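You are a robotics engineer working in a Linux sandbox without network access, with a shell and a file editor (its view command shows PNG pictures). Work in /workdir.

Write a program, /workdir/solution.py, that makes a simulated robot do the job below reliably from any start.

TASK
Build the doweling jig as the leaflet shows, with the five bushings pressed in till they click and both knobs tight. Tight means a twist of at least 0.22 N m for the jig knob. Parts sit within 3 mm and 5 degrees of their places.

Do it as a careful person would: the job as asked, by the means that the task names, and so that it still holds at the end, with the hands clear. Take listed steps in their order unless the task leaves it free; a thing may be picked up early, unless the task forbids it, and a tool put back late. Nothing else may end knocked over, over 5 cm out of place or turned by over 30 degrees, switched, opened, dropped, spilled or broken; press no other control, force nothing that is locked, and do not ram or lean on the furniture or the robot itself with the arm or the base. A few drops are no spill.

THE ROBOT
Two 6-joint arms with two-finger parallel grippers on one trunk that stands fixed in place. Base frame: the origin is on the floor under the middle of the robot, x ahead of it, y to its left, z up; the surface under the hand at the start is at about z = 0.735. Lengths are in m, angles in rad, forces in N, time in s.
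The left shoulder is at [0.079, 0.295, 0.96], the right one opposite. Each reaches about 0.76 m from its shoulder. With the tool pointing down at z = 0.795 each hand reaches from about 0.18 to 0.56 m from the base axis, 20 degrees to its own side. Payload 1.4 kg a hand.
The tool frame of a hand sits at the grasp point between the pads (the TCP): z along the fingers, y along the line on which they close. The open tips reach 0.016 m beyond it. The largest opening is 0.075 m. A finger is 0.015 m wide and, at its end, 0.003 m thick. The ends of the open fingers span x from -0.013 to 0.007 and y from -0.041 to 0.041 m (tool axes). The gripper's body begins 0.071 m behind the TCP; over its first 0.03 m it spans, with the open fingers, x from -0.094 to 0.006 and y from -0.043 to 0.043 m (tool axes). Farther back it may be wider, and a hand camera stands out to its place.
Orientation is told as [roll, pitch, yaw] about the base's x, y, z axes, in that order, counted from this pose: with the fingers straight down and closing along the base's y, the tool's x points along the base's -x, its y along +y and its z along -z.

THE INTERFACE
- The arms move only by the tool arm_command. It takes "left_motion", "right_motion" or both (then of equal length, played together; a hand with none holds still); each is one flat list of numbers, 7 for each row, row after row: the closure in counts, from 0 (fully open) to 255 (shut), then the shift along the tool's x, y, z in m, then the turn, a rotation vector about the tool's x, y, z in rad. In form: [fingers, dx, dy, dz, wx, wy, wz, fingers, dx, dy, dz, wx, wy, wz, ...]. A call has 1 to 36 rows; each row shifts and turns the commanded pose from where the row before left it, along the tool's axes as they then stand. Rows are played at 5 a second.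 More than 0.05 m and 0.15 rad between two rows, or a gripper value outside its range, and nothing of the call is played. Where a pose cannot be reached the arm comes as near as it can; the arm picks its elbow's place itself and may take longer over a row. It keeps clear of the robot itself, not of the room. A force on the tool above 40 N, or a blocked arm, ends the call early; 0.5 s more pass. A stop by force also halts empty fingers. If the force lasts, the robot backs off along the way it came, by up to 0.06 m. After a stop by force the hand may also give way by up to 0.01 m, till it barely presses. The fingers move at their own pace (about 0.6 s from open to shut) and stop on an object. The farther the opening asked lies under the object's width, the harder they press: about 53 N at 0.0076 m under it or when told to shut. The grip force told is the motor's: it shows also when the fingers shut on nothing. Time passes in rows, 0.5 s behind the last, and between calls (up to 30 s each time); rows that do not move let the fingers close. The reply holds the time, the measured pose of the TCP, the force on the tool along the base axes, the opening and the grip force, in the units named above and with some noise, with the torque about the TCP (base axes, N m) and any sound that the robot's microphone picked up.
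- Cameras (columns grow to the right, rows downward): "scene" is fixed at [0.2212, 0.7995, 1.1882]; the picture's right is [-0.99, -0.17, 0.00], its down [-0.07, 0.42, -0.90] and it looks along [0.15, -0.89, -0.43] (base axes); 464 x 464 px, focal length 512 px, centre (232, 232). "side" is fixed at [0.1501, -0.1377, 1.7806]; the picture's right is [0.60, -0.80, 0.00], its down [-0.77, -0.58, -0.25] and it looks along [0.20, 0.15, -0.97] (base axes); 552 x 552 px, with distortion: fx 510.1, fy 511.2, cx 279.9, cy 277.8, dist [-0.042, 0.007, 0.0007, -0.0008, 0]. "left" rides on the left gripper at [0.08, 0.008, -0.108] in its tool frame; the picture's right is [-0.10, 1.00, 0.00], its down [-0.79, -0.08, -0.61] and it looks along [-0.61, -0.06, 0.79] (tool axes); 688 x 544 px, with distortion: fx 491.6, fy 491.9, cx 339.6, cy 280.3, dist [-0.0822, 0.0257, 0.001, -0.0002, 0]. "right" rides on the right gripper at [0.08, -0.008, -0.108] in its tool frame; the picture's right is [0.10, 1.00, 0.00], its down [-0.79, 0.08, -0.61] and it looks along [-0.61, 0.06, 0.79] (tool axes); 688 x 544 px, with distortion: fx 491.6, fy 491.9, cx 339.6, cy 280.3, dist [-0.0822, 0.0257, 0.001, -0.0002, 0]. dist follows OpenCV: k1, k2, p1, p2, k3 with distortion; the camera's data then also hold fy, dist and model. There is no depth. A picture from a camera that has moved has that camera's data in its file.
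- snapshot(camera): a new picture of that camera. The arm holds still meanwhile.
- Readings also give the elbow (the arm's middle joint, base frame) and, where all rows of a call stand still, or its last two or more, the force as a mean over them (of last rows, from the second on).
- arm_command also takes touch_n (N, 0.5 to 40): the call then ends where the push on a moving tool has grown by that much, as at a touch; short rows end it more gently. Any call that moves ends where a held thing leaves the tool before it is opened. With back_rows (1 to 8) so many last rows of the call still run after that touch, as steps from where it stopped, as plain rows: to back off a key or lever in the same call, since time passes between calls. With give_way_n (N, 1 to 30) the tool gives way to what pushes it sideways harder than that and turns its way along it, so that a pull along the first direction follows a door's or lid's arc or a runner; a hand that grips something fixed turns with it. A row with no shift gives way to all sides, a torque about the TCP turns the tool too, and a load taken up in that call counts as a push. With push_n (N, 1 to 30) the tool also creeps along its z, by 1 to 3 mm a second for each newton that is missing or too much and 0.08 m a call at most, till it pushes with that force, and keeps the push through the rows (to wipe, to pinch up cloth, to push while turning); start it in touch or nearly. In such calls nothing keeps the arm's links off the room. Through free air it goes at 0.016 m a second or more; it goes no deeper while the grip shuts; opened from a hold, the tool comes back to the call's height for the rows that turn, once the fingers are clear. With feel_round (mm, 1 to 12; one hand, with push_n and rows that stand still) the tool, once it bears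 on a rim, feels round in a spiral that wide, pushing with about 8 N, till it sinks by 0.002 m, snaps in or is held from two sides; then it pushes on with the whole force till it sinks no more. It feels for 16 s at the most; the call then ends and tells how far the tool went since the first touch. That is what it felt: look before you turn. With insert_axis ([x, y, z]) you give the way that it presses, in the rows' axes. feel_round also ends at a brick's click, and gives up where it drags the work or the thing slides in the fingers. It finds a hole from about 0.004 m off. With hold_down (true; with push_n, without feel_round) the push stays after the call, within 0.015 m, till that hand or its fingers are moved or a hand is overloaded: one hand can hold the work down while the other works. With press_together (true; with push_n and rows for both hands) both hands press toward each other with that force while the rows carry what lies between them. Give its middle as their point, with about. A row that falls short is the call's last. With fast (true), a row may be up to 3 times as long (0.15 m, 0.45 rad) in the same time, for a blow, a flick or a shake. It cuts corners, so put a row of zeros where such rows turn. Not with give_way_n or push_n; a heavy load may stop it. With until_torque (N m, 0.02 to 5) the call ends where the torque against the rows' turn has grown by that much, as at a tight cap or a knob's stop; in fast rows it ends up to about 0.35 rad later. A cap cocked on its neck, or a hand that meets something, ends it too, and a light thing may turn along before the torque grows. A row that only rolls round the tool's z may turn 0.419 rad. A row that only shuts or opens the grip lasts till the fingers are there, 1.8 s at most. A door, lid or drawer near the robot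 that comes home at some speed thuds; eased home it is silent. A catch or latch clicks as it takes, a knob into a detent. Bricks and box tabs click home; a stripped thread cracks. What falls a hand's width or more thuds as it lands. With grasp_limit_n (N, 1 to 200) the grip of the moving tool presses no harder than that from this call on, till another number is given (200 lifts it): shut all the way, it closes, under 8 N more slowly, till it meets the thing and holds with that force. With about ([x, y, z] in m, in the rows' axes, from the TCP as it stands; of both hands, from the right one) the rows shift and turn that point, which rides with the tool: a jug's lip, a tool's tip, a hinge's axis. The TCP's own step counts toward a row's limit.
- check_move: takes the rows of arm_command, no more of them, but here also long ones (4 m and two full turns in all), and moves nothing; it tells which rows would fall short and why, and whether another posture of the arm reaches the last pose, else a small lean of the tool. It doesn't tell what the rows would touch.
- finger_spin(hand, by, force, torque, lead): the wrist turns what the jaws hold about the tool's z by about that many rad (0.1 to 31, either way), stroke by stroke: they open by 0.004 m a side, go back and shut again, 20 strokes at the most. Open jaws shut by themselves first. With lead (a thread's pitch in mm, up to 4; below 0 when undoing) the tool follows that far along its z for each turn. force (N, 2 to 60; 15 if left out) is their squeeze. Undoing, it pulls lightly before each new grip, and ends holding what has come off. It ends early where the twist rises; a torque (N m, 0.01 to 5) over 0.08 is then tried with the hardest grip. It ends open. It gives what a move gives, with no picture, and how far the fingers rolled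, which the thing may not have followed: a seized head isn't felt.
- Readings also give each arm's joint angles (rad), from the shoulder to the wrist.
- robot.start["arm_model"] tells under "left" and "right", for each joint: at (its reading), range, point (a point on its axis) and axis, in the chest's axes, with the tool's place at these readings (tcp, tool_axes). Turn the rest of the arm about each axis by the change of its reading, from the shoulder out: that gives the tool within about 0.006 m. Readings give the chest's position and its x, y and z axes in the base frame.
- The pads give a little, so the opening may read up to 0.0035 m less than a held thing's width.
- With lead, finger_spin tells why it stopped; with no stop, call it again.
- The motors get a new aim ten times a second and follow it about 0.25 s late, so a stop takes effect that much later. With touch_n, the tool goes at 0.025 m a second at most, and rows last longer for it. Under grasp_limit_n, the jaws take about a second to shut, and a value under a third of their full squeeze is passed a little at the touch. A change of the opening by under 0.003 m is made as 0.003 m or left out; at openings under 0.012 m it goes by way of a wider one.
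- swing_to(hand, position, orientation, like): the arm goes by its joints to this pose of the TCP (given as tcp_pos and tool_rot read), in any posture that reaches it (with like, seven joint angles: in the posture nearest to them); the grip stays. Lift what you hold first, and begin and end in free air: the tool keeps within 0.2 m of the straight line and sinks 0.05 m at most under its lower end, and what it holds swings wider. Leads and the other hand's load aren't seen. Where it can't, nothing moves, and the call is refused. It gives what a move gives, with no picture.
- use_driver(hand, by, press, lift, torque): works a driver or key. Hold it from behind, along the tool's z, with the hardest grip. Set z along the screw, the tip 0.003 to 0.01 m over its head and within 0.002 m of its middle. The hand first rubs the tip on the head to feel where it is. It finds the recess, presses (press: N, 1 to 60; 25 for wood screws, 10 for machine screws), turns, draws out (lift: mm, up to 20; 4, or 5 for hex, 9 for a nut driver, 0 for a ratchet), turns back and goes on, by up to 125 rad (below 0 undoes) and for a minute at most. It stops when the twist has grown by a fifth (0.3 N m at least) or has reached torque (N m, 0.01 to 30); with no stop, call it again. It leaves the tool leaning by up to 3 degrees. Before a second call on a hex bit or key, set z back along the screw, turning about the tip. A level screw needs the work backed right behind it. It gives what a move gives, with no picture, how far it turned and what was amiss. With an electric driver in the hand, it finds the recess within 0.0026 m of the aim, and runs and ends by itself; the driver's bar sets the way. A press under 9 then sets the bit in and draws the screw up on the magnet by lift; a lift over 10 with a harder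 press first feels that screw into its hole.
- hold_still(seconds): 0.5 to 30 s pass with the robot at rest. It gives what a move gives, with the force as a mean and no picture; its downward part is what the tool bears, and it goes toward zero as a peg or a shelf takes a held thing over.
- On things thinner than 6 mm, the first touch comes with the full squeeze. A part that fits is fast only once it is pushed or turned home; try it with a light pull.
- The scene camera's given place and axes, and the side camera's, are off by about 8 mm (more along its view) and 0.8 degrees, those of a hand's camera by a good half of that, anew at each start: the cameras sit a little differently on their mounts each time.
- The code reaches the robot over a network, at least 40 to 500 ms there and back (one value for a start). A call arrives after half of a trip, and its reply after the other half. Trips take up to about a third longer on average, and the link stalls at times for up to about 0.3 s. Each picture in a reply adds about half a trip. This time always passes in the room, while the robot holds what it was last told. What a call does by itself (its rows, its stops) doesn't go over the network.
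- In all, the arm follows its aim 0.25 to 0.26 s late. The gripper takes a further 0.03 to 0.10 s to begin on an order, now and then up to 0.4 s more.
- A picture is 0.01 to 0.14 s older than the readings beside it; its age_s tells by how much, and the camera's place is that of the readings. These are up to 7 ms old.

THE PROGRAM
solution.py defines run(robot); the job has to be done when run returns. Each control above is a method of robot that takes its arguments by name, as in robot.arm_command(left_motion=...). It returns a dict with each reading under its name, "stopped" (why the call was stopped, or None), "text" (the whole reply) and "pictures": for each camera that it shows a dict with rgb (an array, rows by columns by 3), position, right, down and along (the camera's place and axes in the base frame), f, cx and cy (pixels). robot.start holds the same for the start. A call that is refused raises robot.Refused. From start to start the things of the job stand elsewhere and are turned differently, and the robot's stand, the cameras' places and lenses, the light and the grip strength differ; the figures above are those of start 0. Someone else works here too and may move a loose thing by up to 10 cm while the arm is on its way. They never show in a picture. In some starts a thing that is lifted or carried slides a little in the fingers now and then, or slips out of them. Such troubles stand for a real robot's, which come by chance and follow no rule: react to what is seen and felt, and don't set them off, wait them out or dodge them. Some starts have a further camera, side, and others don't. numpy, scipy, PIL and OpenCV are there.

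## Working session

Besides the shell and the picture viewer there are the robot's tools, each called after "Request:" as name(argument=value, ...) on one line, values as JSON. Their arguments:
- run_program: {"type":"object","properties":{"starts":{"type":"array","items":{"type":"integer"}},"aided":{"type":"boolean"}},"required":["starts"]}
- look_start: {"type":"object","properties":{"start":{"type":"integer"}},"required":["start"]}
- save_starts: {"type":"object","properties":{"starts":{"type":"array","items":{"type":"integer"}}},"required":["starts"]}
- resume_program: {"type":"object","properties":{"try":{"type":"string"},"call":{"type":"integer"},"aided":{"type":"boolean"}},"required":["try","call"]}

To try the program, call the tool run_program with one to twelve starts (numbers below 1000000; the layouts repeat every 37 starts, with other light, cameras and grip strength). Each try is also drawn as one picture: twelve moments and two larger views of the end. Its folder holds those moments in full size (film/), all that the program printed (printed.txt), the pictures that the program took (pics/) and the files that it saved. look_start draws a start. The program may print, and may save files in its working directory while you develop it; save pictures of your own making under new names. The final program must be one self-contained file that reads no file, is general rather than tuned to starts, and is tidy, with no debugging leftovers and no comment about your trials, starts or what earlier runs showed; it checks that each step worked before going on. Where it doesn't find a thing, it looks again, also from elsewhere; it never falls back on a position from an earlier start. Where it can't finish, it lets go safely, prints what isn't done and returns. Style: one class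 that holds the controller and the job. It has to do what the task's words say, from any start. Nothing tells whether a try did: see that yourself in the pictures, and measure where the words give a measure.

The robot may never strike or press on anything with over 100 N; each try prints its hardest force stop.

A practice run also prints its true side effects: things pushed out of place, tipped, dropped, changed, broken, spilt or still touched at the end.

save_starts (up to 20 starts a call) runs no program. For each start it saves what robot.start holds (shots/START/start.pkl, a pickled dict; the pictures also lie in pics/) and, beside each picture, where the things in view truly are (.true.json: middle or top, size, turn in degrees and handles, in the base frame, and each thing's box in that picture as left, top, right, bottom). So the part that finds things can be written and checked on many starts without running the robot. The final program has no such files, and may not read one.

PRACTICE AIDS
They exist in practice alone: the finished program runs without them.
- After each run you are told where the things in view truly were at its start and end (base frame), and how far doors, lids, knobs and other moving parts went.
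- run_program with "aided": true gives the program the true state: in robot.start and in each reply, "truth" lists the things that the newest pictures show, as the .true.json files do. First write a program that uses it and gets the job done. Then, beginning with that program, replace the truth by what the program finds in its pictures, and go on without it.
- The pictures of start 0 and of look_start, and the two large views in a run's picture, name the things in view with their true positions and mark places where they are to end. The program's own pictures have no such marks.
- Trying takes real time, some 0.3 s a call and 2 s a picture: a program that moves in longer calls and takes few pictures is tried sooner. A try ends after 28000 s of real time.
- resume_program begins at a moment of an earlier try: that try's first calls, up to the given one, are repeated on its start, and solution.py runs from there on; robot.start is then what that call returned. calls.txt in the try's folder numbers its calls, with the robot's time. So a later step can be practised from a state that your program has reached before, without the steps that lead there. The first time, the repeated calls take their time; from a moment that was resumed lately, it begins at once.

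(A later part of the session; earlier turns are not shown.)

```bash
cd /workdir && cat dev/h_plan.py dev/j_job.py dev/z_dev.py dev/x_bias.py dev/x_full.py
```

```text
    # ------------------------------------------------------------ planning

    def room(self, points, slack, but=()):
        """The least room that each set of points has, beyond its slack, from the bench and the things on it.
        To the left and right of all that is known lie the low things of other benches."""
        flat = points.reshape(-1, 3)
        inside = np.minimum(flat[:, 1] - self.span[0], self.span[1] - flat[:, 1]) + 0.06
        room = np.minimum(flat[:, 2] - TABLE, 0.05).clip(None, np.maximum(flat[:, 2] - TABLE - 0.045, inside))
        near = flat[:, 0] < 0.23
        room[near] = np.minimum(room[near], distance_to(PLINTH, flat[near]) + 4 * MM)
        for part in self.parts:
            if part not in but:
                frame = self.where(part)
                near = ((flat - frame[:3, 3])**2).sum(1) < (RADIUS[part.kind] + 0.035)**2
                if near.any():
                    room[near] = np.minimum(room[near], distance_to(part.shape, local(frame, flat[near])))
        return (room.reshape(points.shape[:-1]) - slack).min(-1)

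    def margin(self, hand, tools):
        """How far the arm is from the ends of its range with the tool truly at these poses."""
        return joint_margin(solve_joints(hand, inverse(self.trunk(hand)) @ tools) - self.calibration[hand][:6])

    def rate(self, hand, tools, width, part, rise, aslant=False):
        """The cost of each pose for the hand, opened so wide: infinite where it is out of reach or something is in the
        way. The hand comes from rise above it or, if aslant, along its fingers."""
        width = np.broadcast_to(width, tools.shape[:-2]).ravel()
        _, first, back = np.unique(np.c_[tools.reshape(-1, 16), width].round(4) + 0.0, axis=0, return_index=True, return_inverse=True)
        way = np.repeat(tools.reshape(-1, 4, 4)[first, None], 3, 1)
        away = -way[:, :1, :3, 2] if aslant else UP
        way[..., :3, 3] += 4 * MM * UP + away * np.array([[0], [min(0.02, rise / 2)], [rise]])
        margin, lean = self.margin(hand, way).min(1), np.arccos(-way[:, 0, 2, 2].clip(-1, 1))
        cost, reached = np.full(len(way), np.inf), np.flatnonzero((margin > 0.04) & (lean < 66 * DEG))
        shut, slack = gripper_points(0)
        opening = gripper_points(1)[0] - shut
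        for some in np.array_split(reached, len(reached) // 200 + 1):
            points = shut + opening * width[first[some], None, None, None]
            room = self.room(points @ way[some, :, :3, :3].swapaxes(-1, -2) + way[some, :, None, :3, 3], slack, [part]).min(1)
            cost[some] = np.where(room > 0, np.maximum(1.5 - room / (2.5 * MM), 0), np.inf)
        steep = way[:, 0, 2, :3] @ self.mount[hand][:3, 3] / norm(self.mount[hand][:3, 3])
        cost += np.maximum(1.5 - 6 * margin, 0) + lean**2 + 5 * np.maximum(0.45 - steep, 0)
        for tool in (tool for who, tool in self.shunned if who == hand):
            cost += 2 * np.exp(-(((way[:, 0] - tool) * (3, 3, 3, 25))**2).sum((1, 2)))
        return cost[back.ravel()].reshape(tools.shape[:-2])

    def allows(self, move, tools):
        """Whether the hand can bring the held part to these poses."""
        points, slack = gripper_points(move.width + 2 * LET_GO)
        room = self.room(np.array([place(tool, points) for tool in tools]), slack, [move.part])
        return self.margin(move.hand, np.array(tools)).min() > 0.01 and room.min() > -7 * MM

    def taking_costs(self, hand, part, grip, frames, wanted=True):
        """For the part at each of these frames: the cost of taking it by each grip, from above and aslant."""
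        usable = np.broadcast_to(wanted, grip.cost.shape)
        costs = np.full((2, len(frames), len(usable)), np.inf)
        for aslant in (0, 1)[:1 + (len(frames) == 1)]:
            tools = frames[:, None] @ grip.take[usable]
            eyes = (tools @ self.mount[hand])[..., :3, 3] + 0.03 * (-tools[..., :3, 2] if aslant else UP)
            blind = self.hidden(eyes.reshape(-1, 3), frames[0, :3, 3], None, part).reshape(eyes.shape[:2])
            costs[aslant][:, usable] = self.rate(hand, tools, grip.width[usable] + 2 * GAP, part, HOVER, aslant) + 0.3 * aslant + 3 * blind
        return costs + grip.cost

    def placing_costs(self, hand, part, grip, frames, rise, wanted):
        """The cost of setting the part down at each of these frames in each grip."""
        costs, wanted = np.full((len(frames), len(wanted)), np.inf), wanted & (grip.firm | (frames[0, 2, 2] < 0.5))
        costs[:, wanted] = self.rate(hand, frames[:, None] @ grip.hold[wanted], grip.width[wanted] + 2 * LET_GO, part, rise)
        if part.kind == "knob" and frames[0, 2, 3] > TABLE + BAR_TOP * MM:
            costs += np.isinf(np.roll(costs, 3, 0)) + 0.5 * np.isinf(np.roll(costs, 6, 0))
        return costs

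    def cheapest(self, part, taking, frames, rise, onward=0.0):
        """The cheapest move of the part, in one grip, to one of the frames."""
        grip, best = rest_of(part).grip, Record(cost=np.inf)
        for hand in HANDS:
            first = taking[hand].min(0)
            total = self.placing_costs(hand, part, grip, frames, rise, np.isfinite(first)) + first + np.reshape(onward, (-1, 1))
            if total.min() < best.cost:
                goal, index = np.unravel_index(total.argmin(), total.shape)
                best = Record(cost=total.min(), part=part, hand=hand, take=grip.take[index], hold=grip.hold[index],
                              width=grip.width[index], least=grip.least[index], aslant=taking[hand][:, index].argmin(),
                              roll=norm((grip.take - grip.hold)[index, 2, :3]), goal=goal, stage=None)
        return best

    def free_spots(self, part):
        """Spots on the bench, well apart, that are handy and clear enough to set the part down."""
        spots = np.array([(x, y, TABLE + 0.008) for x in np.arange(0.26, 0.53, 0.015) for y in np.arange(-0.5, 0.33, 0.015)])
        spots = spots[[cv2.pointPolygonTest(self.bench_area, spot[:2], False) > 0 for spot in spots]]
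        clear = np.min([distance_to(other.shape, local(self.where(other), spots)) for other in self.parts if other is not part], 0)
        rating, chosen = np.minimum(clear, 0.065) - 0.12 * np.hypot(spots[:, 0] - 0.36, 0.4 * (spots[:, 1] - part.frame[1, 3])), []
        for index in np.argsort(-rating):
            if clear[index] > 0.026 and all(norm(spots[index] - spot) > 0.05 for spot in chosen):
                chosen.append(spots[index])
        return [spot * (1, 1, 0) for spot in chosen]

    def plan(self, parts, goals, rise):
        """The best next move to bring one of the parts to one of the goals: straight there, or first to a spot
        on the bench where either hand can take it in a better grip."""
        taking = [{hand: self.taking_costs(hand, part, rest_of(part).grip, part.frame[None])[:, 0] for hand in HANDS} for part in parts]
        best = min((self.cheapest(part, costs, goals, rise) for part, costs in zip(parts, taking)), key=lambda move: move.cost)
        ways = RESTS[parts[0].kind][:2] * int(best.cost >= DEAR)
        for way, (part, costs) in product(ways, zip(parts, taking)):
            if not np.isfinite(list(costs.values())).any() or way is not ways[0] and best.cost < 2 * DEAR:
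                continue
            last = {hand: self.placing_costs(hand, part, way.grip, goals, rise, np.isfinite(way.grip.cost)).min(0) for hand in HANDS}
            for tried, spot in enumerate(self.free_spots(part)):
                if best.cost < DEAR - 1.5 + 0.25 * tried:
                    break
                frames, body = laid_out(way, spot), points_on(part.shape)
                frames = frames[self.room(np.array([place(frame, body) + 0.012 * UP for frame in frames]), 8 * MM, [part]) > 0]
                if len(frames):
                    onward = np.min([(self.taking_costs(hand, part, way.grip, frames, np.isfinite(last[hand]))[0] + last[hand]).min(1)
                                     for hand in HANDS], 0)
                    good = np.argsort(onward)[:8]
                    move = self.cheapest(part, costs, frames[good], HOVER, onward[good] + DETOUR)
                    if move.cost < best.cost:
                        best, move.stage = move, frames[good[move.goal]]
        return best

    # ------------------------------------------------------------ the job

    def find_all(self):
        """Looks over the bench till the bed and all the parts are known."""
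        while self.surveys < 3 and (len(self.tied) < 2 or any(self.lacking(seat.kind) for seat in self.seats)):
            self.survey()
        if len(self.tied) < 2:
            raise Mishap("the bed was not found")
        spots = [part.frame[:2, 3] for part in self.parts if part.kind != "leaflet"]
        self.bench_area = cv2.convexHull(np.array(spots, np.float32))

    def search(self, kind, spot):
        """Looks for a part around the spot where it was last known."""
        for offset in (0, 0), (0.1, 0.1), (0.1, -0.1), (-0.1, -0.1), (-0.1, 0.1):
            if self.lacking(kind):
                views = self.look_at(np.r_[spot[:2] + offset, TABLE], 0.2)
                if views:
                    self.find_large(views) if kind in FOOTPRINTS else self.find_small(views, 9, 12, 2)

    def fetch(self, seat):
        """Brings a part to its seat, by way of the bench where its first grip won't do."""
        if not self.loose(seat.kind) and self.surveys < 7:
            self.survey(9)
        for _ in range(4):
            if not self.loose(seat.kind):
                raise Mishap(f"no {seat.kind} was found")
            lift = 6 * MM * (seat.kind in HEADS or seat.kind == "knob")
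            goals = np.array([shifted(self.bed.frame @ frame, lift * UP) for frame in seat.frames])
            move = self.plan(self.loose(seat.kind), goals, seat.entry + 0.012 - lift)
            if not np.isfinite(move.cost):
                raise Mishap(f"no hand can bring the {seat.kind} to its place")
            self.pick(move)
            if move.stage is None:
                self.insert(move, seat)
                if seat.kind == "knob":
                    self.start_knob(move, seat)
                return self.leave_seated(move, seat)
            self.put_down(move, move.stage)
        raise Mishap(f"no good grip on the {seat.kind} was found")

    def recover(self, mishap, seat):
        """Gets the hands empty and clear, and finds again what was lost; it may have dropped into the seat."""
        lost = getattr(mishap, "part", None)
        if lost and lost is not self.bed:
            last, dropped = inverse(self.bed.frame) @ self.where(lost), lost.parent in HANDS
            self.parts = [part for part in self.parts if part is not lost]
            self.carried = None
        for hand in HANDS:
            if self.tool(hand)[2, 3] < TABLE + 0.15:
                self.relax(hand)
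                self.rise(hand)
        if self.carried:
            self.put_down(self.carried, self.carried.origin)
        if lost is self.bed:
            self.loosen(self.bed, on_bench(0.06, 0.3))
            self.survey()
        elif lost and dropped and norm((last - seat.frames[0])[:2, 3]) < 0.012:
            self.parts.append(lost)
            seat.part, seat.frame = lost, self.seat_frame(seat, np.argmax(seat.frames[:, :3, 0] @ last[:3, 0]))
            self.suppose_seated(seat)
            self.confirm(seat)
        elif lost:
            self.search(lost.kind, place(self.bed.frame, last[:3, 3]))

    def fit(self, seat):
        """Does one step of the leaflet; after a mishap it goes on from what then is the case."""
        last, self.heard = None, ""
        for _ in range(8):
            try:
                if last:
                    print(f"Trying again: {last}.")
                    self.recover(last, seat)
                if seat.part is None:
                    self.fetch(seat)
                if seat.kind in HEADS:
                    self.press(seat)
                if seat.kind == "knob":
                    self.screw_down(seat)
                seat.done = True
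                return
            except Mishap as mishap:
                last = mishap
        raise last

    def build(self):
        try:
            self.find_all()
            for seat in self.seats:
                self.fit(seat)
        except Mishap as mishap:
            print(f"Stopped: {mishap}.")
        with suppress(Mishap):
            if self.carried:
                self.put_down(self.carried, self.carried.origin)
        for hand in HANDS:
            with suppress(Mishap):
                self.park(hand)
        undone = [seat.kind for seat in self.seats if not seat.done]
        print("Not done: " + ", ".join(undone) + "." if undone else "The jig is built.")


def run(robot):
    JigBuilder(robot).build()


# ==== development only ====
import pickle as _pk, time as _time, os as _os, re as _re
np.set_printoptions(precision=2, suppress=True, linewidth=170)
class Spy:
    def __init__(s, robot, n=0):
        s.r=robot; s.start=robot.start; s.Refused=robot.Refused; s.n=n; s.f=open('log.pkl','wb'); s.put('start',{},robot.start); s.truth=robot.start.get('truth')
    def put(s,name,kw,o):
        o=dict(o); o['pictures']={k:{a:b for a,b in p.items() if a!='rgb'} for k,p in o.get('pictures',{}).items()}; o.pop('arm_model',None)
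        _pk.dump((s.n,name,kw,o),s.f); s.f.flush()
    def __getattr__(s,name):
        def f(**kw):
            o=getattr(s.r,name)(**kw); s.n+=1; s.put(name,kw,o)
            if o.get('truth'): s.truth=o['truth']
            return o
        return f
START=int(_re.findall(r'start(\d+)',_os.getcwd())[-1]) if 'start' in _os.getcwd() else 0
_NAMES={'jig bed':'bed','jig fence':'fence','jig stop':'stop','guide bar':'bar','turned spacer':'spacer','thick jig washer':'washer','small drill bushing':'small bushing','medium drill bushing':'medium bushing','large drill bushing':'large bushing','jig knob':'knob','bushing holder':'holder'}
_LOCKS=[]; _NOTES=open('notes.txt','w')
class Dev(JigBuilder):
    def find_bed(s,views):
        import fcntl
        if not _LOCKS: _LOCKS.append(open(f'/tmp/lock{START%3}','w')); fcntl.flock(_LOCKS[0],fcntl.LOCK_EX)
        super().find_bed(views)
    quiet=False; trace_calls=False
    def note(s,*a): print(f"[{s.robot.n} {s.reading['t']:.0f}s]",*a,file=_NOTES,flush=True)
    def call(s,control,**kw):
        r=super().call(control,**kw); extra=[l for l in s.reading['text'].split('\n') if not _re.match(r'(t:|left_|right_|chest|left joints|right joints|stops so far)',l)]
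        if r or extra: s.note('  !',control,r,extra)
        s.watch()
        return r
    def sight(s,view,part,needed=0.4):
        a=s.where(part,view); t=s.true_chain(view.hand,view.joints)[0]; r=super().sight(view,part,needed); b=s.where(part,view); t2=s.true_chain(view.hand,view.joints)[0]
        if not s.quiet:
            d=twist_between(inverse(t)@a,inverse(t2)@b); s.note(f'  sight {part.kind} {r:.2f} in tool',d[:3]/MM,d[3:]/DEG)
            s.shown=(view,)
            if part.kind not in('bed','spacer') or part.parent is not s.bed and part is not s.bed or r<.7: s.draw(view)
        return r
    def draw(s,view):
        im=view.rgb[...,::-1].copy()
        for p in s.parts:
            e=s.visible_edges(view,p)[:2]
            if len(e[0]):
                for u in trace(view,s.camera(view),s.where(p,view),*e)[1]: cv2.circle(im,tuple(int(k) for k in np.round(u).clip(-9,1e4)),0,(255,0,255),-1)
        cv2.imwrite(f'v{view.n:03d}.jpg',im[::-1,::-1],[1,93])
    def look(s,hand):
        v=super().look(hand); v.n=s.robot.n
        if not s.quiet: _pk.dump((s.state(),{k:x for k,x in vars(v).items() if k in('hand','joints','width','focal','centre','rgb','n')}),open(f'view{v.n:03d}.pkl','wb'))
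        return v
    def state(s):
        return _pk.dumps({k:v for k,v in vars(s).items() if k not in('robot','reading','shown','views','close')}|{'reading':{k:v for k,v in s.reading.items() if k not in('pictures','arm_model')}})
    def checkpoint(s,tag):
        open(f'cp{s.robot.n:03d}.pkl','wb').write(s.state()); s.note('== checkpoint',tag)
    @classmethod
    def restore(c,robot,run,n):
        s=c.__new__(c); s.robot=Spy(robot,n); vars(s).update(_pk.load(open(f'/workdir/runs/{run}/cp{n:03d}.pkl','rb')))
        for p in s.parts: p.shape=SHAPES.get(p.kind,p.shape)
        if not hasattr(s,'command'): s.command={h:s.read_tool(h) for h in HANDS}
        return s
    seen_truth={}
    def watch(s):
        pass
    def true_of(s,part):
        T=[t for t in s.robot.truth or [] if _NAMES.get(t['name'])==part.kind]
        if not T: return ''
        t=min(T,key=lambda t:norm(t['centre']-s.where(part)[:3,3])); return f"TRUE {t['centre']} y{t['yaw']} t{t['tilt']}"
    def survey(s,ways=1):
        s.quiet=True; t=_time.time()
        try: super().survey(ways)
        finally:
            s.quiet=False; s.close=s.shown=None
            while _LOCKS: _LOCKS.pop().close()
            import gc,ctypes; gc.collect(); ctypes.CDLL(None).malloc_trim(0)
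        s.note('survey',round(_time.time()-t),'s real; lacking',[k for k in list(SHAPES) if s.lacking(k)])
    def look_at(s,spot,d):
        q=s.quiet; s.quiet=False; V=super().look_at(spot,d); s.quiet=q; s.note('  look_at',spot,d,[v.hand for v in V]); s.close=V; return V
    def best_sightings(s,views,spot,kinds,ways=1):
        r=super().best_sightings(views,spot,kinds,ways)
        if len(views)==1 and r and r[0].score>.2: s.note('   sightings',spot[:2],[(k.kind[:6],round(float(k.score),2)) for k in r[:3]])
        return r
    def accept(s,views,g):
        q=s.quiet; s.quiet=len(views)>1; super().accept(views,g); s.quiet=q; s.note('  found',g.kind,round(float(g.score),2),s.parts[-1].frame[:3,3]*1000)
    def identify(s,views,kind,frames,reach):
        r=super().identify(views,kind,frames,reach); s.last_score=r.score; return r
    def refind(s,view,part):
        try: super().refind(view,part)
        finally: s.note('  refind',part.kind,round(float(s.last_score),2),s.true_of(part))
    def plan(s,parts,goals,rise):
        t=_time.time(); m=super().plan(parts,goals,rise)
        if np.isfinite(m.cost): s.note('plan',m.part.kind,m.hand,f'cost {m.cost:.1f} stage',m.stage is not None and m.stage[:2,3],f'lean {np.arccos(-(s.where(m.part)@m.take)[2,2])/DEG:.0f}>{np.arccos(-m.hold[2,2])/DEG:.0f} roll {m.roll/DEG:.0f} aslant {m.aslant} {_time.time()-t:.0f}s')
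        return m
    def pick(s,m):
        try: super().pick(m)
        finally: s.note('  picked',m.part.kind,f"width {s.reading[m.hand+'_gripper_width']/MM:.1f}/{m.width/MM:.0f}",s.reading[m.hand+'_grasp_force'])
    bias=0
    def feed(s,m,goal,entry,end,*a):
        n=s.robot.n; e=twist_between(goal,s.where(m.part)); b=np.zeros(3)
        if s.bias and not a and not hasattr(m,'biased'):
            m.biased=1; b=s.bias*MM*rot_z(s.random.uniform(0,7))[:,0]; goal=shifted(goal,b); s.settle(m.hand,shifted(goal,(entry+2*MM)*UP)@inverse(m.part.frame),.7*MM,1.5*MM)
        s.track=[]; s.tracked=(m,goal); h=super().feed(m,goal,entry,end,*a); s.tracked=None; e2=twist_between(goal,s.where(m.part))
        s.note(f'  feed {s.robot.n-n} calls from',e[:3]/MM,e[3:]/DEG,'to',e2[:3]/MM,s.reading[m.hand+'_force'],s.true_of(m.part))
        s.note('   track',m.part.kind,'bias',b[:2]/MM,' '.join(s.track)); return h
    tracked=None
    def play(s,rows,rest=1,**o):
        r=super().play(rows,rest,**o)
        if s.tracked:
            m,goal=s.tracked; ends=leading_points(m.part.kind); d=(place(s.where(m.part),ends)-place(goal,ends))/MM
            s.track.append(f"S({d[:,0].mean():.1f},{d[:,1].mean():.1f}){d[:,2].max():.1f}" if len(rows[m.hand])>6 else f"{d[:,2].max():.1f}")
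        return r
    def stroke(s,hand,axis,angle,piece,force,limit):
        r=super().stroke(hand,axis,angle,piece,force,limit); s.note(f'  stroke {r[0]/DEG:.0f}/{angle/DEG:.0f} F{force}',r[1],[(t['centre'][2],t['yaw']) for t in s.robot.truth or [] if t['name']=='jig bed' or t['name']=='jig knob' and t['centre'][2]>.8]); return r
    def lean_on(s,hand,tools,point,force,rest=2,**o):
        r=super().lean_on(hand,tools,point,force,rest,**o)
        if s.closure[hand]==255 and s.reading[hand+'_gripper_width']<0.01: s.note('  press',force,s.reading[hand+'_force'],(s.tool(hand)-tools[0])[:3,3]/MM,f'lean {np.arccos(-tools[0][2,2])/DEG:.0f}')
        return r
    def fit(s,seat):
        if not seat.done: s.checkpoint(seat.kind); super().fit(seat)
    def find_all(s):
        if s.bench_area is None: super().find_all()
    def recover(s,m,seat):
        s.note('MISHAP',m); super().recover(m,seat)
    def check_hold(s,m):
        g=m.grasp; q=s.quiet; v=super().check_hold(m)
        if m.grasp is not g: t=twist_between(g,m.grasp); s.note('  SLID',t[:3]/MM,t[3:]/DEG,s.true_of(m.part))
        return v
def run(robot):
    import traceback
    J=Dev(Spy(robot)); J.bias=1.5
    try: J.build()
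    except Exception: print(traceback.format_exc()[-700:])
def run(robot):
    import traceback
    J=Dev(Spy(robot))
    try: J.build()
    except Exception: print(traceback.format_exc()[-700:])
    
```

```bash
cd /workdir && cat dev/i_act.py
```

```text
    # ------------------------------------------------------------ handling parts

    def held_by(self, hand):
        return [part for part in self.parts if part.parent == hand]

    def refind(self, view, part):
        """Fits a part that should lie before the hand anew. Raises a Mishap unless it lies about as was believed."""
        self.parts.remove(part)
        view.unexplained = self.unexplained(view)
        way = rest_of(part)
        centre = place(part.frame, local(way.frame, TABLE * UP))
        turns = np.arange(-3, 4) * 2 * DEG if part.kind in FOOTPRINTS else way.turns
        found = self.identify([view], part.kind, [turned(part.frame, centre, turn) for turn in turns], 0.011)
        if found.score < FAINT:
            raise Lost(part, f"the {part.kind} is not where it was")
        self.parts.append(part)
        change = twist_between(part.frame, found.frame)
        part.frame = found.frame
        if part.kind in FOOTPRINTS:
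            part.frame = part.frame @ pose((-change[:3] @ part.frame[:3, 0], 0, 0))
            if not self.fit_lengthwise(view, part):
                raise Lost(part, f"the {part.kind} does not end where it did")
        self.forget(part, on_bench(1.5 * MM, min(3 * DEG, MM / RADIUS[part.kind]) * (len(turns) > 1)))
        self.sight(view, part, 0.3)
        if abs(change[5]) > 9 * DEG and part.kind != "knob":
            raise Mishap(f"the {part.kind} has turned")

    def pick(self, move):
        """Takes the part as planned and lifts it."""
        part, hand = move.part, move.hand

        def aim(back):
            tool = self.where(part) @ move.take
            return shifted(tool, back * (-tool[:3, 2] if move.aslant else UP))

        self.set_jaws(hand, move.width + 2 * GAP + 0.014)
        self.go_to(hand, aim(HOVER))
        self.settle(hand, aim(0.03), 4 * MM, 6 * MM, tries=1)
        self.shunned.append((hand, aim(0)))
        view = self.look(hand)
        if self.visible_edges(view, part)[2] > 0.25:
            self.refind(view, part)
        if self.margin(hand, aim(0)) < 0.01:
            raise Mishap(f"the {part.kind} is out of reach in this grip")
        self.set_jaws(hand, move.width + 2 * GAP)
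        if (self.settle(hand, aim(0.025), 2 * MM, 5 * MM) > 3 or self.settle(hand, aim(0.008), 1 * MM, 3 * MM) > 4
                or self.settle(hand, aim(0), 1 * MM, 1 * MM, tries=3, step=3 * MM) > 3.5):
            raise Mishap(f"the hand did not get to the {part.kind}")
        squeeze = move.width - self.work_jaws(hand, 0)
        if not move.least < squeeze < 4.5 * MM:
            self.work_jaws(hand, move.width + 2 * GAP)
            raise Lost(part, f"the fingers did not get the {part.kind} squarely")
        self.shunned.pop()
        self.carried, move.origin = move, part.frame
        nominal, tool = inverse(move.hold), self.tool(hand)
        move.grasp = shifted(nominal, (local(tool, part.frame[:3, 3]) - nominal[:3, 3]) * (1, 0, 1))
        part.parent, part.frame = hand, move.grasp
        self.forget(part, HOLD_SPREADS[0])
        self.steer(hand, [shifted(tool, 0.008 * UP + back * (-tool[:3, 2] if move.aslant else UP)) for back in (0, HOVER)], 0.025, rest=0)

    def check_hold(self, move):
        """Looks at the held part; it counts as slid in the fingers if that explains the picture clearly better.
        Returns the view."""
        part, hand = move.part, move.hand
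        if self.reading[hand + "_gripper_width"] < move.width - 6 * MM:
            raise Lost(part, f"the {part.kind} slipped out")
        view = self.look(hand)
        before, best = self.memory(), (-1,)
        for slid, spread in enumerate(HOLD_SPREADS):
            if best[0] < 0.8 - 0.06 * slid:
                self.recall(before)
                part.frame = move.grasp
                self.forget(part, spread + np.repeat([0, 0.2 * move.roll], 3))
                best = max(best, (max(self.sight(view, part, 0.4), 0.35) - 0.08 * slid, slid, self.memory()), key=lambda fit: fit[0])
        self.recall(best[2])
        if part.kind in FOOTPRINTS:
            self.fit_lengthwise(view, part)
        if best[1]:
            move.grasp = part.frame
        return view

    def see_jig(self, view):
        """Corrects the place of the bed and of what stands on it, as this hand sees them."""
        self.loosen(self.bed, np.array([0.6 * MM, 0.6 * MM, 0, 0, 0, 0.3 * DEG]))
        if self.sight(view, self.bed, 0.7) < 0.7:
            doubt = self.doubt.copy()
            self.loosen(self.bed, np.array([6 * MM, 6 * MM, 0, 0, 0, 3 * DEG]))
            share = self.sight(view, self.bed, 0.6)
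            if share < 0.6:
                self.doubt = doubt
            if share < 0.4 and len(self.visible_edges(view, self.bed)[0]) > 60:
                raise Lost(self.bed, "the bed is not where it was")
        for seat in self.seats:
            if seat.done and seat.kind in ("stop", "spacer", "bar"):
                self.sight(view, seat.part, 0.6)

    def look_past(self, move, view, tool):
        """Sees the jig from where, beside this pose, the held bar hides it least."""
        def shown(beside):
            supposed = Record(**{**vars(view), "joints": self.joints_for(move.hand, beside)})
            return sum(len(self.visible_edges(supposed, seat.part)[0]) for seat in self.seats if seat.kind == "spacer")

        besides = [shifted(tool, self.bed.frame[:3, :3] @ (x, y, 0.015)) for x in (0, -0.04, 0.04, -0.08, 0.08) for y in (-0.05, 0.05)]
        besides = [beside for beside in besides if np.isfinite(self.rate(move.hand, beside[None], OPEN, move.part, 0))]
        if besides:
            self.steer(move.hand, [max(besides, key=shown)], 0.025, rest=2)
            self.see_jig(self.check_hold(move))
            self.steer(move.hand, [tool], 0.025)

    def feed(self, move, goal, entry, end, sweeps=8):
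        """Lets the held part down toward its goal in short, soft steps. Where it catches, it is swept lightly across
        the spot, each time another way. Returns how far above and how far beside its goal it is left."""
        part, hand = move.part, move.hand
        ends, width = leading_points(part.kind) * (goal[2, 2] > 0.7), self.reading[hand + "_gripper_width"]
        idle = solve_joints(hand, self.command[hand]) - self.joints(hand)

        def aim(offset, force=0 * UP, turn=0.0):
            frame = twisted(goal, centre + np.r_[offset, 0, 0, turn])
            return chain(hand, self.loaded(hand, frame @ inverse(part.frame), place(frame, ends).mean(0), force) + idle)[0]

        centre, depth, tried, stopped = np.zeros(6), np.inf, 0, None
        for left in range(70, -1, -1):
            offsets = place(self.where(part), ends) - place(goal, ends)
            height, aside = offsets[:, 2].max(), np.hypot(offsets[:, 0], offsets[:, 1]).max()
            caught, slid = height > depth + 3.5 * MM, abs(self.reading[hand + "_gripper_width"] - width) > MM
            if height < end or caught and (tried == sweeps or height < end + 2 * MM) or slid or stopped or not left:
                return height, aside
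            if caught:
                way, turn = rot_z(1.95 * left)[:, 0], self.random.normal(0, 0.5 * MM / RADIUS[part.kind]) * (len(ends) > 1)
                push = (2 + 0.25 * tried * (height < entry - 3 * MM)) * -UP
                aims = 3 * [aim((height + 2.5 * MM) * UP - SWEEP * way, turn=turn)] + 2 * [aim(height * UP - SWEEP * way, push, turn)]
                aims += [aim(height * UP + share * SWEEP * way, push + 0.5 * norm(push) * way, turn) for share in np.linspace(-1, 1, 5)]
                depth, tried = height - 5 * MM, tried + 1
            else:
                if tried:
                    centre, tried = twist_between(goal, self.where(part)) * (1, 1, 0, 0, 0, 1), 0
                depth = max(min(depth, height) - (3 if height > entry - 2 * MM else 6) * MM, end - 4 * MM)
                aims = [aim(depth * UP)]
            stopped = self.play({hand: self.rows(hand, aims, 0.03)})

    def let_go(self, move):
        self.relax(move.hand)
        self.carried = None
        self.work_jaws(move.hand, move.width + 2 * LET_GO)

    def rise(self, hand, height=0.03):
        self.steer(hand, [shifted(self.tool(hand), height * UP)], rest=0)

    def put_down(self, move, goal):
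        """Sets the held part down on the bench; one that has slid too far to be set straight is left to tip over."""
        part, hand = move.part, move.hand

        def aim(above):
            if not self.allows(move, [goal @ inverse(part.frame)]):
                part.frame = inverse(move.hold)
            return shifted(goal, above * UP) @ inverse(part.frame)

        self.travel(hand, aim(0.03))
        self.check_hold(move)
        self.settle(hand, aim(0.008), 2 * MM, 3 * MM)
        self.feed(move, goal, 0.003, MM, 0)
        self.let_go(move)
        part.parent, part.frame = None, goal
        self.forget(part, on_bench(3 * MM, 5 * DEG))
        self.rise(hand, HOVER)

    def seat_frame(self, seat, index):
        """Where the part belongs, in the bed's frame; a bushing's hole goes with the bar."""
        frame = seat.frames[index].copy()
        if seat.kind in HEADS:
            bar = next(part for part in self.parts if part.kind == "bar")
            frame[:2, 3] = place(bar.frame, (frame[0, 3] * np.sign(bar.frame[0, 0]), 0, 0))[:2]
        return frame

    def insert(self, move, seat):
        """Brings the held part over its seat and feeds it onto its pegs or stud, or into its hole."""
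        part, hand = move.part, move.hand
        ends, end = leading_points(part.kind), seat.proud + (3 if part.kind in HEADS else 1.5) * MM
        enough = seat.entry - 5 * MM if part.kind in HEADS else end + 2.5 * MM

        def goal():
            return self.bed.frame @ self.seat_frame(seat, move.goal)

        def aim(above):
            return shifted(goal(), (seat.entry + above) * UP) @ inverse(part.frame)

        self.travel(hand, aim(0.022))
        for _ in range(4):
            self.settle(hand, aim(0.01), 3 * MM, 4 * MM)
            view = self.check_hold(move)
            self.look_past(move, view, aim(0.01)) if part.kind == "bar" else self.see_jig(view)
            if not self.allows(move, [aim(0), aim(end - seat.entry)]):
                break
            self.settle(hand, aim(0.003), 1 * MM, 2 * MM, place(part.frame, ends), 3)
            self.see_jig(self.check_hold(move))
            self.settle(hand, aim(0.002), 0.7 * MM, 1.5 * MM, place(part.frame, ends))
            height, aside = self.feed(move, goal(), seat.entry, end)
            if height < enough and aside < 4.5 * MM:
                return
            self.relax(hand)
            self.steer(hand, [aim(0.01)], 0.008)
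            self.loosen(self.bed, np.array([2 * MM, 2 * MM, 0, 0, 0, DEG]))
        self.shunned.append((hand, aim(end - seat.entry)))
        raise Mishap(f"the {part.kind} would not go to its place")

    def suppose_seated(self, seat, raised=0.0):
        """From now on the seat's part counts as resting there unfastened, or as caught so much higher and askew."""
        part = seat.part
        part.parent, part.frame = self.bed, shifted(seat.frame, (seat.proud + raised) * UP)
        spread = (1.5, 1.5, 3, 5, 5, 0.2) if raised else (0.4, 0.4, 2, 0.05, 0.05, 20 if seat.kind == "knob" else 0.2)
        self.forget(part, np.repeat([MM, DEG], 3) * spread)

    def is_seated(self, view, seat):
        """Whether the view shows the seat's part down in its place; a bushing only has to be in its hole."""
        self.see_jig(view)
        for raised in (0, 7 * MM)[:1 + (seat.kind in HEADS)]:
            self.suppose_seated(seat, raised)
            if self.sight(view, seat.part, 0.55) > 0.55:
                return seat.part.frame[2, 3] < seat.frame[2, 3] + seat.proud + (11 if seat.kind in HEADS else 3.5) * MM
        self.suppose_seated(seat)
        return False

    def leave_seated(self, move, seat):
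        """Lets the part go, and sees that it stays at its seat."""
        hand = move.hand
        self.let_go(move)
        seat.part, seat.frame = move.part, self.seat_frame(seat, move.goal)
        self.suppose_seated(seat)
        if seat.kind == "knob":
            self.work_jaws(hand, 0.05)
        seen = self.is_seated(self.look(hand), seat)
        self.rise(hand, max(seat.entry + 0.012, 0.035))
        self.confirm(seat, seen)

    def confirm(self, seat, seen=False):
        """Makes sure, by more looks if need be, that the seat's part is there."""
        part = seat.part
        for _ in range(3):
            for view in [] if seen else self.look_at(place(self.where(part), (0, 0, 0.01)), 0.08):
                seen = self.is_seated(view, seat)
                self.shunned.append((view.hand, self.tool(view.hand)))
        if not seen:
            seat.part = None
            raise Lost(part, f"the {part.kind} did not stay at its place")
        if not seat.proud:
            part.frame[2, 3] = seat.frame[2, 3]
            self.forget(part, np.repeat([MM, DEG], 3) * (0.4, 0.4, 0.1, 0.05, 0.02, 0.2))

    # ------------------------------------------------------------ pressing and screwing

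    def lean_on(self, hand, tools, point, force, rest=2, **options):
        """Goes through these poses while pressing down on the point."""
        aims = [chain(hand, self.loaded(hand, tool, point, -force * UP))[0] for tool in tools]
        return self.play({hand: self.rows(hand, aims, 0.03)}, rest, **options)

    def press(self, seat):
        """Presses the bushing in with the shut fingertips, harder and harder, till it clicks."""
        part = seat.part

        def top():
            return place(self.where(part), (0, 0, HEAD * MM))

        tools = facing(top(), ALL_ROUND, (0, -8, 8, -14, 14, -20, 20, -28, 28))
        corners = np.array([(x, 0, FINGER_TIP) for x in (FINGER_FRONT, FINGER_HEEL[-1])]) * MM
        lowest = np.exp(-tools[:, 2, :3] @ corners.T / MM)
        tips = lowest @ corners / lowest.sum(1, keepdims=True)
        tools = tools @ np.array([pose(-tip) for tip in tips])
        options = [(cost + 4 * (1 + tool[2, 2]) + 0.3 * abs(solve_joints(hand, tool) - self.joints(hand)).max(), hand, index)
                   for hand in HANDS for index, (tool, cost) in enumerate(zip(tools, self.rate(hand, tools, 0, part, 0.03)))]
        for cost, hand, index in sorted(options):
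            if np.isfinite(cost) and joint_margin(self.loaded(hand, tools[index], top(), -38 * UP)) > 0.02:
                break
        else:
            raise Mishap(f"no hand can press the {part.kind}")
        offset, tip = shifted(tools[index], -top()), tips[index]
        self.set_jaws(hand, 0.035)
        self.go_to(hand, shifted(offset, top() + 0.02 * UP))
        self.is_seated(self.look(hand), seat)
        self.set_jaws(hand, 0)
        self.play({hand: []}, rest=2)
        self.settle(hand, shifted(offset, top() + 0.005 * UP), 1.2 * MM, 2 * MM, [tip], step=0.008)
        self.steer(hand, [shifted(offset, top() - 0.002 * UP)], 3 * MM)
        start = self.tool(hand)
        for force in (8, 16, 22, 27, 31, 35, 38) * int(place(start, tip)[2] < top()[2] + 6 * MM):
            stopped = self.lean_on(hand, [start], place(start, tip), force)
            if stopped or self.clicked() or norm((place(self.tool(hand), tip) - top())[:2]) > 7 * MM:
                break
        self.play({hand: self.rows(hand, [self.as_read(hand, shifted(start, up * UP)) for up in (0, 0.025)], 0.03)}, rest=0)
        if not self.clicked():
            self.shunned.append((hand, start))
            self.confirm(seat)
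            raise Mishap(f"the {part.kind} did not click")
        part.frame = seat.frame.copy()

    def clicked(self):
        return "snap" in self.heard or "click" in self.heard

    def free_arc(self, hand, part, tools):
        """For poses that follow each other around the knob: the costs along the arc from each, for half a turn."""
        costs = self.rate(hand, tools, 0.05, part, 0.01)
        return costs[..., (np.arange(tools.shape[-3])[:, None] + np.arange(31)) % tools.shape[-3]]

    def best_stroke(self, part):
        """The hand, its first pose in the knob's frame and the angle for the best way to turn the knob."""
        frame, best = pose(self.where(part)[:3, 3]), (0.0,)
        holds = np.array([pose(axes=rot_z(-step * ARC_STEP)) for step in range(60)]) @ KNOB_HOLDS[:, None]
        for hand in HANDS:
            costs = self.free_arc(hand, part, frame @ holds)
            worth = np.arange(31) / (1 + 0.5 * costs.cumsum(-1) / np.arange(1, 32) + 0.15 * np.maximum.accumulate(costs, -1))
            lean, first, steps = np.unravel_index(worth.argmax(), worth.shape)
            if worth.max() > best[0]:
                best = worth.max(), hand, holds[lean, first], steps * ARC_STEP
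        if not best[0]:
            raise Mishap("no hand can turn the knob")
        return best[1:]

    def stroke(self, hand, axis, angle, piece, force, limit):
        """Turns the gripped knob clockwise, piece by piece, pressing on it so that the bed stays put.
        Returns how far it went, and the twists that were felt; it stops at the limit."""
        start, twists, done = self.tool(hand), [], 0.0
        if force:
            self.lean_on(hand, [start], axis, force, rest=0)
        while done < angle - DEG and (not twists or twists[-1] < limit):
            angles = np.linspace(done, min(done + piece, angle), int(np.ceil(min(piece, angle - done) / (7.5 * DEG))) + 1)[1:]
            guard = {"until_torque": 0.2} if piece > 10 * DEG else {}
            stopped = self.lean_on(hand, [turned(start, axis, -a) for a in angles], axis, force, **guard)
            twists.append(limit if stopped else self.reading[hand + "_torque"][2])
            done = angles[-1]
        self.relax(hand)
        return wrap(heading(start[:3, 1]) - heading(self.tool(hand)[:3, 1]) - np.pi / 2) + np.pi / 2, twists

    def start_knob(self, move, seat):
        """Gives the knob, still in the grip it came in, its first turn, so that the thread takes."""
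        part, hand = move.part, move.hand
        axis = self.where(part)[:3, 3]
        costs = self.free_arc(hand, part, np.array([turned(self.tool(hand), axis, -step * ARC_STEP) for step in range(60)]))[0]
        self.stroke(hand, axis, np.isfinite(costs[1:].cumsum()).sum() * ARC_STEP, np.pi, 3, 0.3)
        move.goal = np.argmax(seat.frames[:, :3, 0] @ self.bed.frame[:3, :3].T @ self.where(part)[:3, 0])

    def see_knob(self, hand, part):
        view = self.look(hand)
        self.see_jig(view)
        self.loosen(part, (0, 0, MM, 0, 0, 20 * DEG))
        return self.sight(view, part, 0.5)

    def screw_down(self, seat):
        """Runs the knob down its stud stroke by stroke, and tightens it."""
        part, seated = seat.part, seat.frames[0, 2, 3]
        hand, hold, angle = self.best_stroke(part)
        self.set_jaws(hand, 0.05)
        self.go_to(hand, shifted(hold, self.where(part)[:3, 3] + 0.025 * UP))
        self.see_knob(hand, part)
        drag, snug, total, tightenings = [0.03], False, 0.0, 0
        while total < 20 * np.pi and tightenings < 3:
            axis = self.where(part)[:3, 3]
            self.settle(hand, shifted(hold, axis), 2 * MM, 2 * MM, tries=3)
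            if self.work_jaws(hand, 0) < 0.033:
                self.work_jaws(hand, 0.05)
                self.rise(hand)
                raise Mishap("the fingers missed the knob")
            near, idle = part.frame[2, 3] < seated + 2.3 * MM, np.median(drag)
            if snug:
                went, twists = self.stroke(hand, axis, min(angle, 45 * DEG), 3 * DEG, 22, idle + TIGHT)
            else:
                went, twists = self.stroke(hand, axis, angle, 45 * DEG if near else np.pi, 12 * near, idle + 0.2)
                drag += twists
            tight = snug and max(twists) > idle + (TIGHT if not tightenings else 0.7 * TIGHT)
            tightenings += snug and max(twists) > idle + 0.2
            snug, before, total = max(twists) >= idle + 0.2, total, total + max(went, 10 * DEG)
            part.frame = twisted(part.frame, np.array([0, 0, -PITCH * went / (2 * np.pi), 0, 0, -went]))
            part.frame[2, 3] = max(part.frame[2, 3], seated)
            self.work_jaws(hand, 0.05)
            if snug or total // (3 * np.pi) > before // (3 * np.pi):
                self.see_knob(hand, part)
            if tight:
                self.rise(hand)
                if part.frame[2, 3] > seated + 2.5 * MM:
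                    raise Mishap("the knob jammed before it was down")
                return
            back = [shifted(turned(hold, np.zeros(3), -a), self.where(part)[:3, 3]) for a in np.linspace(went, 0, 2 + int(went / 0.3))[1:]]
            self.play({hand: self.rows(hand, [self.as_read(hand, tool) for tool in back], fast=True)}, fast=True)
        self.rise(hand)
        raise Mishap("the knob did not get tight")
```

```bash
cd /workdir && cat tmp/t13.py; cat tmp/ed.py; cat tmp/fe.py
```

```text
exec(open('/workdir/dev/lab.py').read())
for s in map(int,sys.argv[1:]):
    J=truth_scene(s); out=[]; t0=time.time()
    for S in seats():
        goals=J.bed.frame@S.frames; lift=0.006*('bushing' in S.kind)+0.008*(S.kind=='knob'); goals[:,2,3]+=lift
        c=[p for p in J.parts if p.kind==S.kind and p.parent is None]
        if not c: out.append(S.kind[:3]+':none'); continue
        for k in range(3):
            m=J.plan(c,goals,S.entry+0.012-lift)
            if np.isfinite(m.cost) and m.stage is not None: m.part.frame=m.stage; out.append(f'[{m.hand[0]}{m.cost:.1f}>')
            else: break
        p=m.part if np.isfinite(m.cost) else c[0]
        if not np.isfinite(m.cost): out.append(f'**{S.kind}{p.frame[:2,3]} take:'+''.join(h[0] for h in HANDS if np.isfinite(J.taking_costs(h,p,rest_of(p).grip,p.frame[None])).any()))
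        else: out.append(f"{m.hand[0]}{m.cost:.1f}"+f"({np.arccos(-m.hold[2,2])/DEG*np.sign(-m.hold[2,0]):.0f})"*(S.kind in HEADS))
        p.parent=J.bed; p.frame=S.frames[0]
    print(s,' '.join(out),f'{time.time()-t0:.0f}s',flush=True)
[ctx7] SHANK=17, swell nuisance, check_hold hypothesis test, rests with own grips (rest/upside_down), span obstacle; far parts (layouts 3, 28) need a drag with rolled tool (+50 mm reach)
def sub(f,a,b,n=1):
    p='/workdir/dev/'+f; s=open(p).read()
    assert s.count(a)>=1 and (n==0 or s.count(a)==n),(f,s.count(a),a[:70])
    open(p,'w').write(s.replace(a,b))
def between(f,a,b,new):
    p='/workdir/dev/'+f; s=open(p).read(); assert s.count(a)==1,(f,s.count(a),a); i=s.index(a); j=s.index(b,i+1) if b else len(s)
    open(p,'w').write(s[:i]+new+s[j:])
# fe.py run... : true error at the start of each feed, in the bed's frame
exec(open('/workdir/dev/lab.py').read())
import re
np.set_printoptions(precision=1)
for run in sys.argv[1:]:
    L={e[0]:e[3] for e in load_log(run)}; kind=None; out=[]
    for line in open(f'/workdir/runs/{run}/notes.txt'):
        m=re.match(r'\[(\d+) .*plan (.*) (left|right) cost',line)
        if m: kind=m[2]
        m=re.match(r'\[(\d+) .*feed (\d+) calls from \[(.*?)\] \[.*?\] to \[(.*?)\]',line)
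        if not m: continue
        n1=int(m[1]); n0=n1-int(m[2]); a=np.array(m[3].split(),float); b=np.array(m[4].split(),float)
        T=L[n0].get('truth') or []
        bed=[t for t in T if t['name']=='jig bed']; P=[t for t in T if NAMES.get(t['name'])==kind]
        if not bed or not P or a[2]<11: continue
        B=pose(bed[0]['centre'],rot_z(bed[0]['yaw']*DEG)); p=max(P,key=lambda t:t['centre'][2])
        e=min([(local(B,p['centre'])-s.frames[0,:3,3])[:2]/MM for s in seats() if s.kind==kind],key=norm)
        e-=(B[:3,:3].T@a)[:2]
        out.append(f"{kind[:4]}@{n0}:{e[0]:.0f},{e[1]:.0f}/{m[2]}"+('' if b[2]<9 and norm(b[:2])<3 else f'!{norm(b[:2]):.0f},{b[2]:.0f}'))
    print(run,' '.join(out))
```

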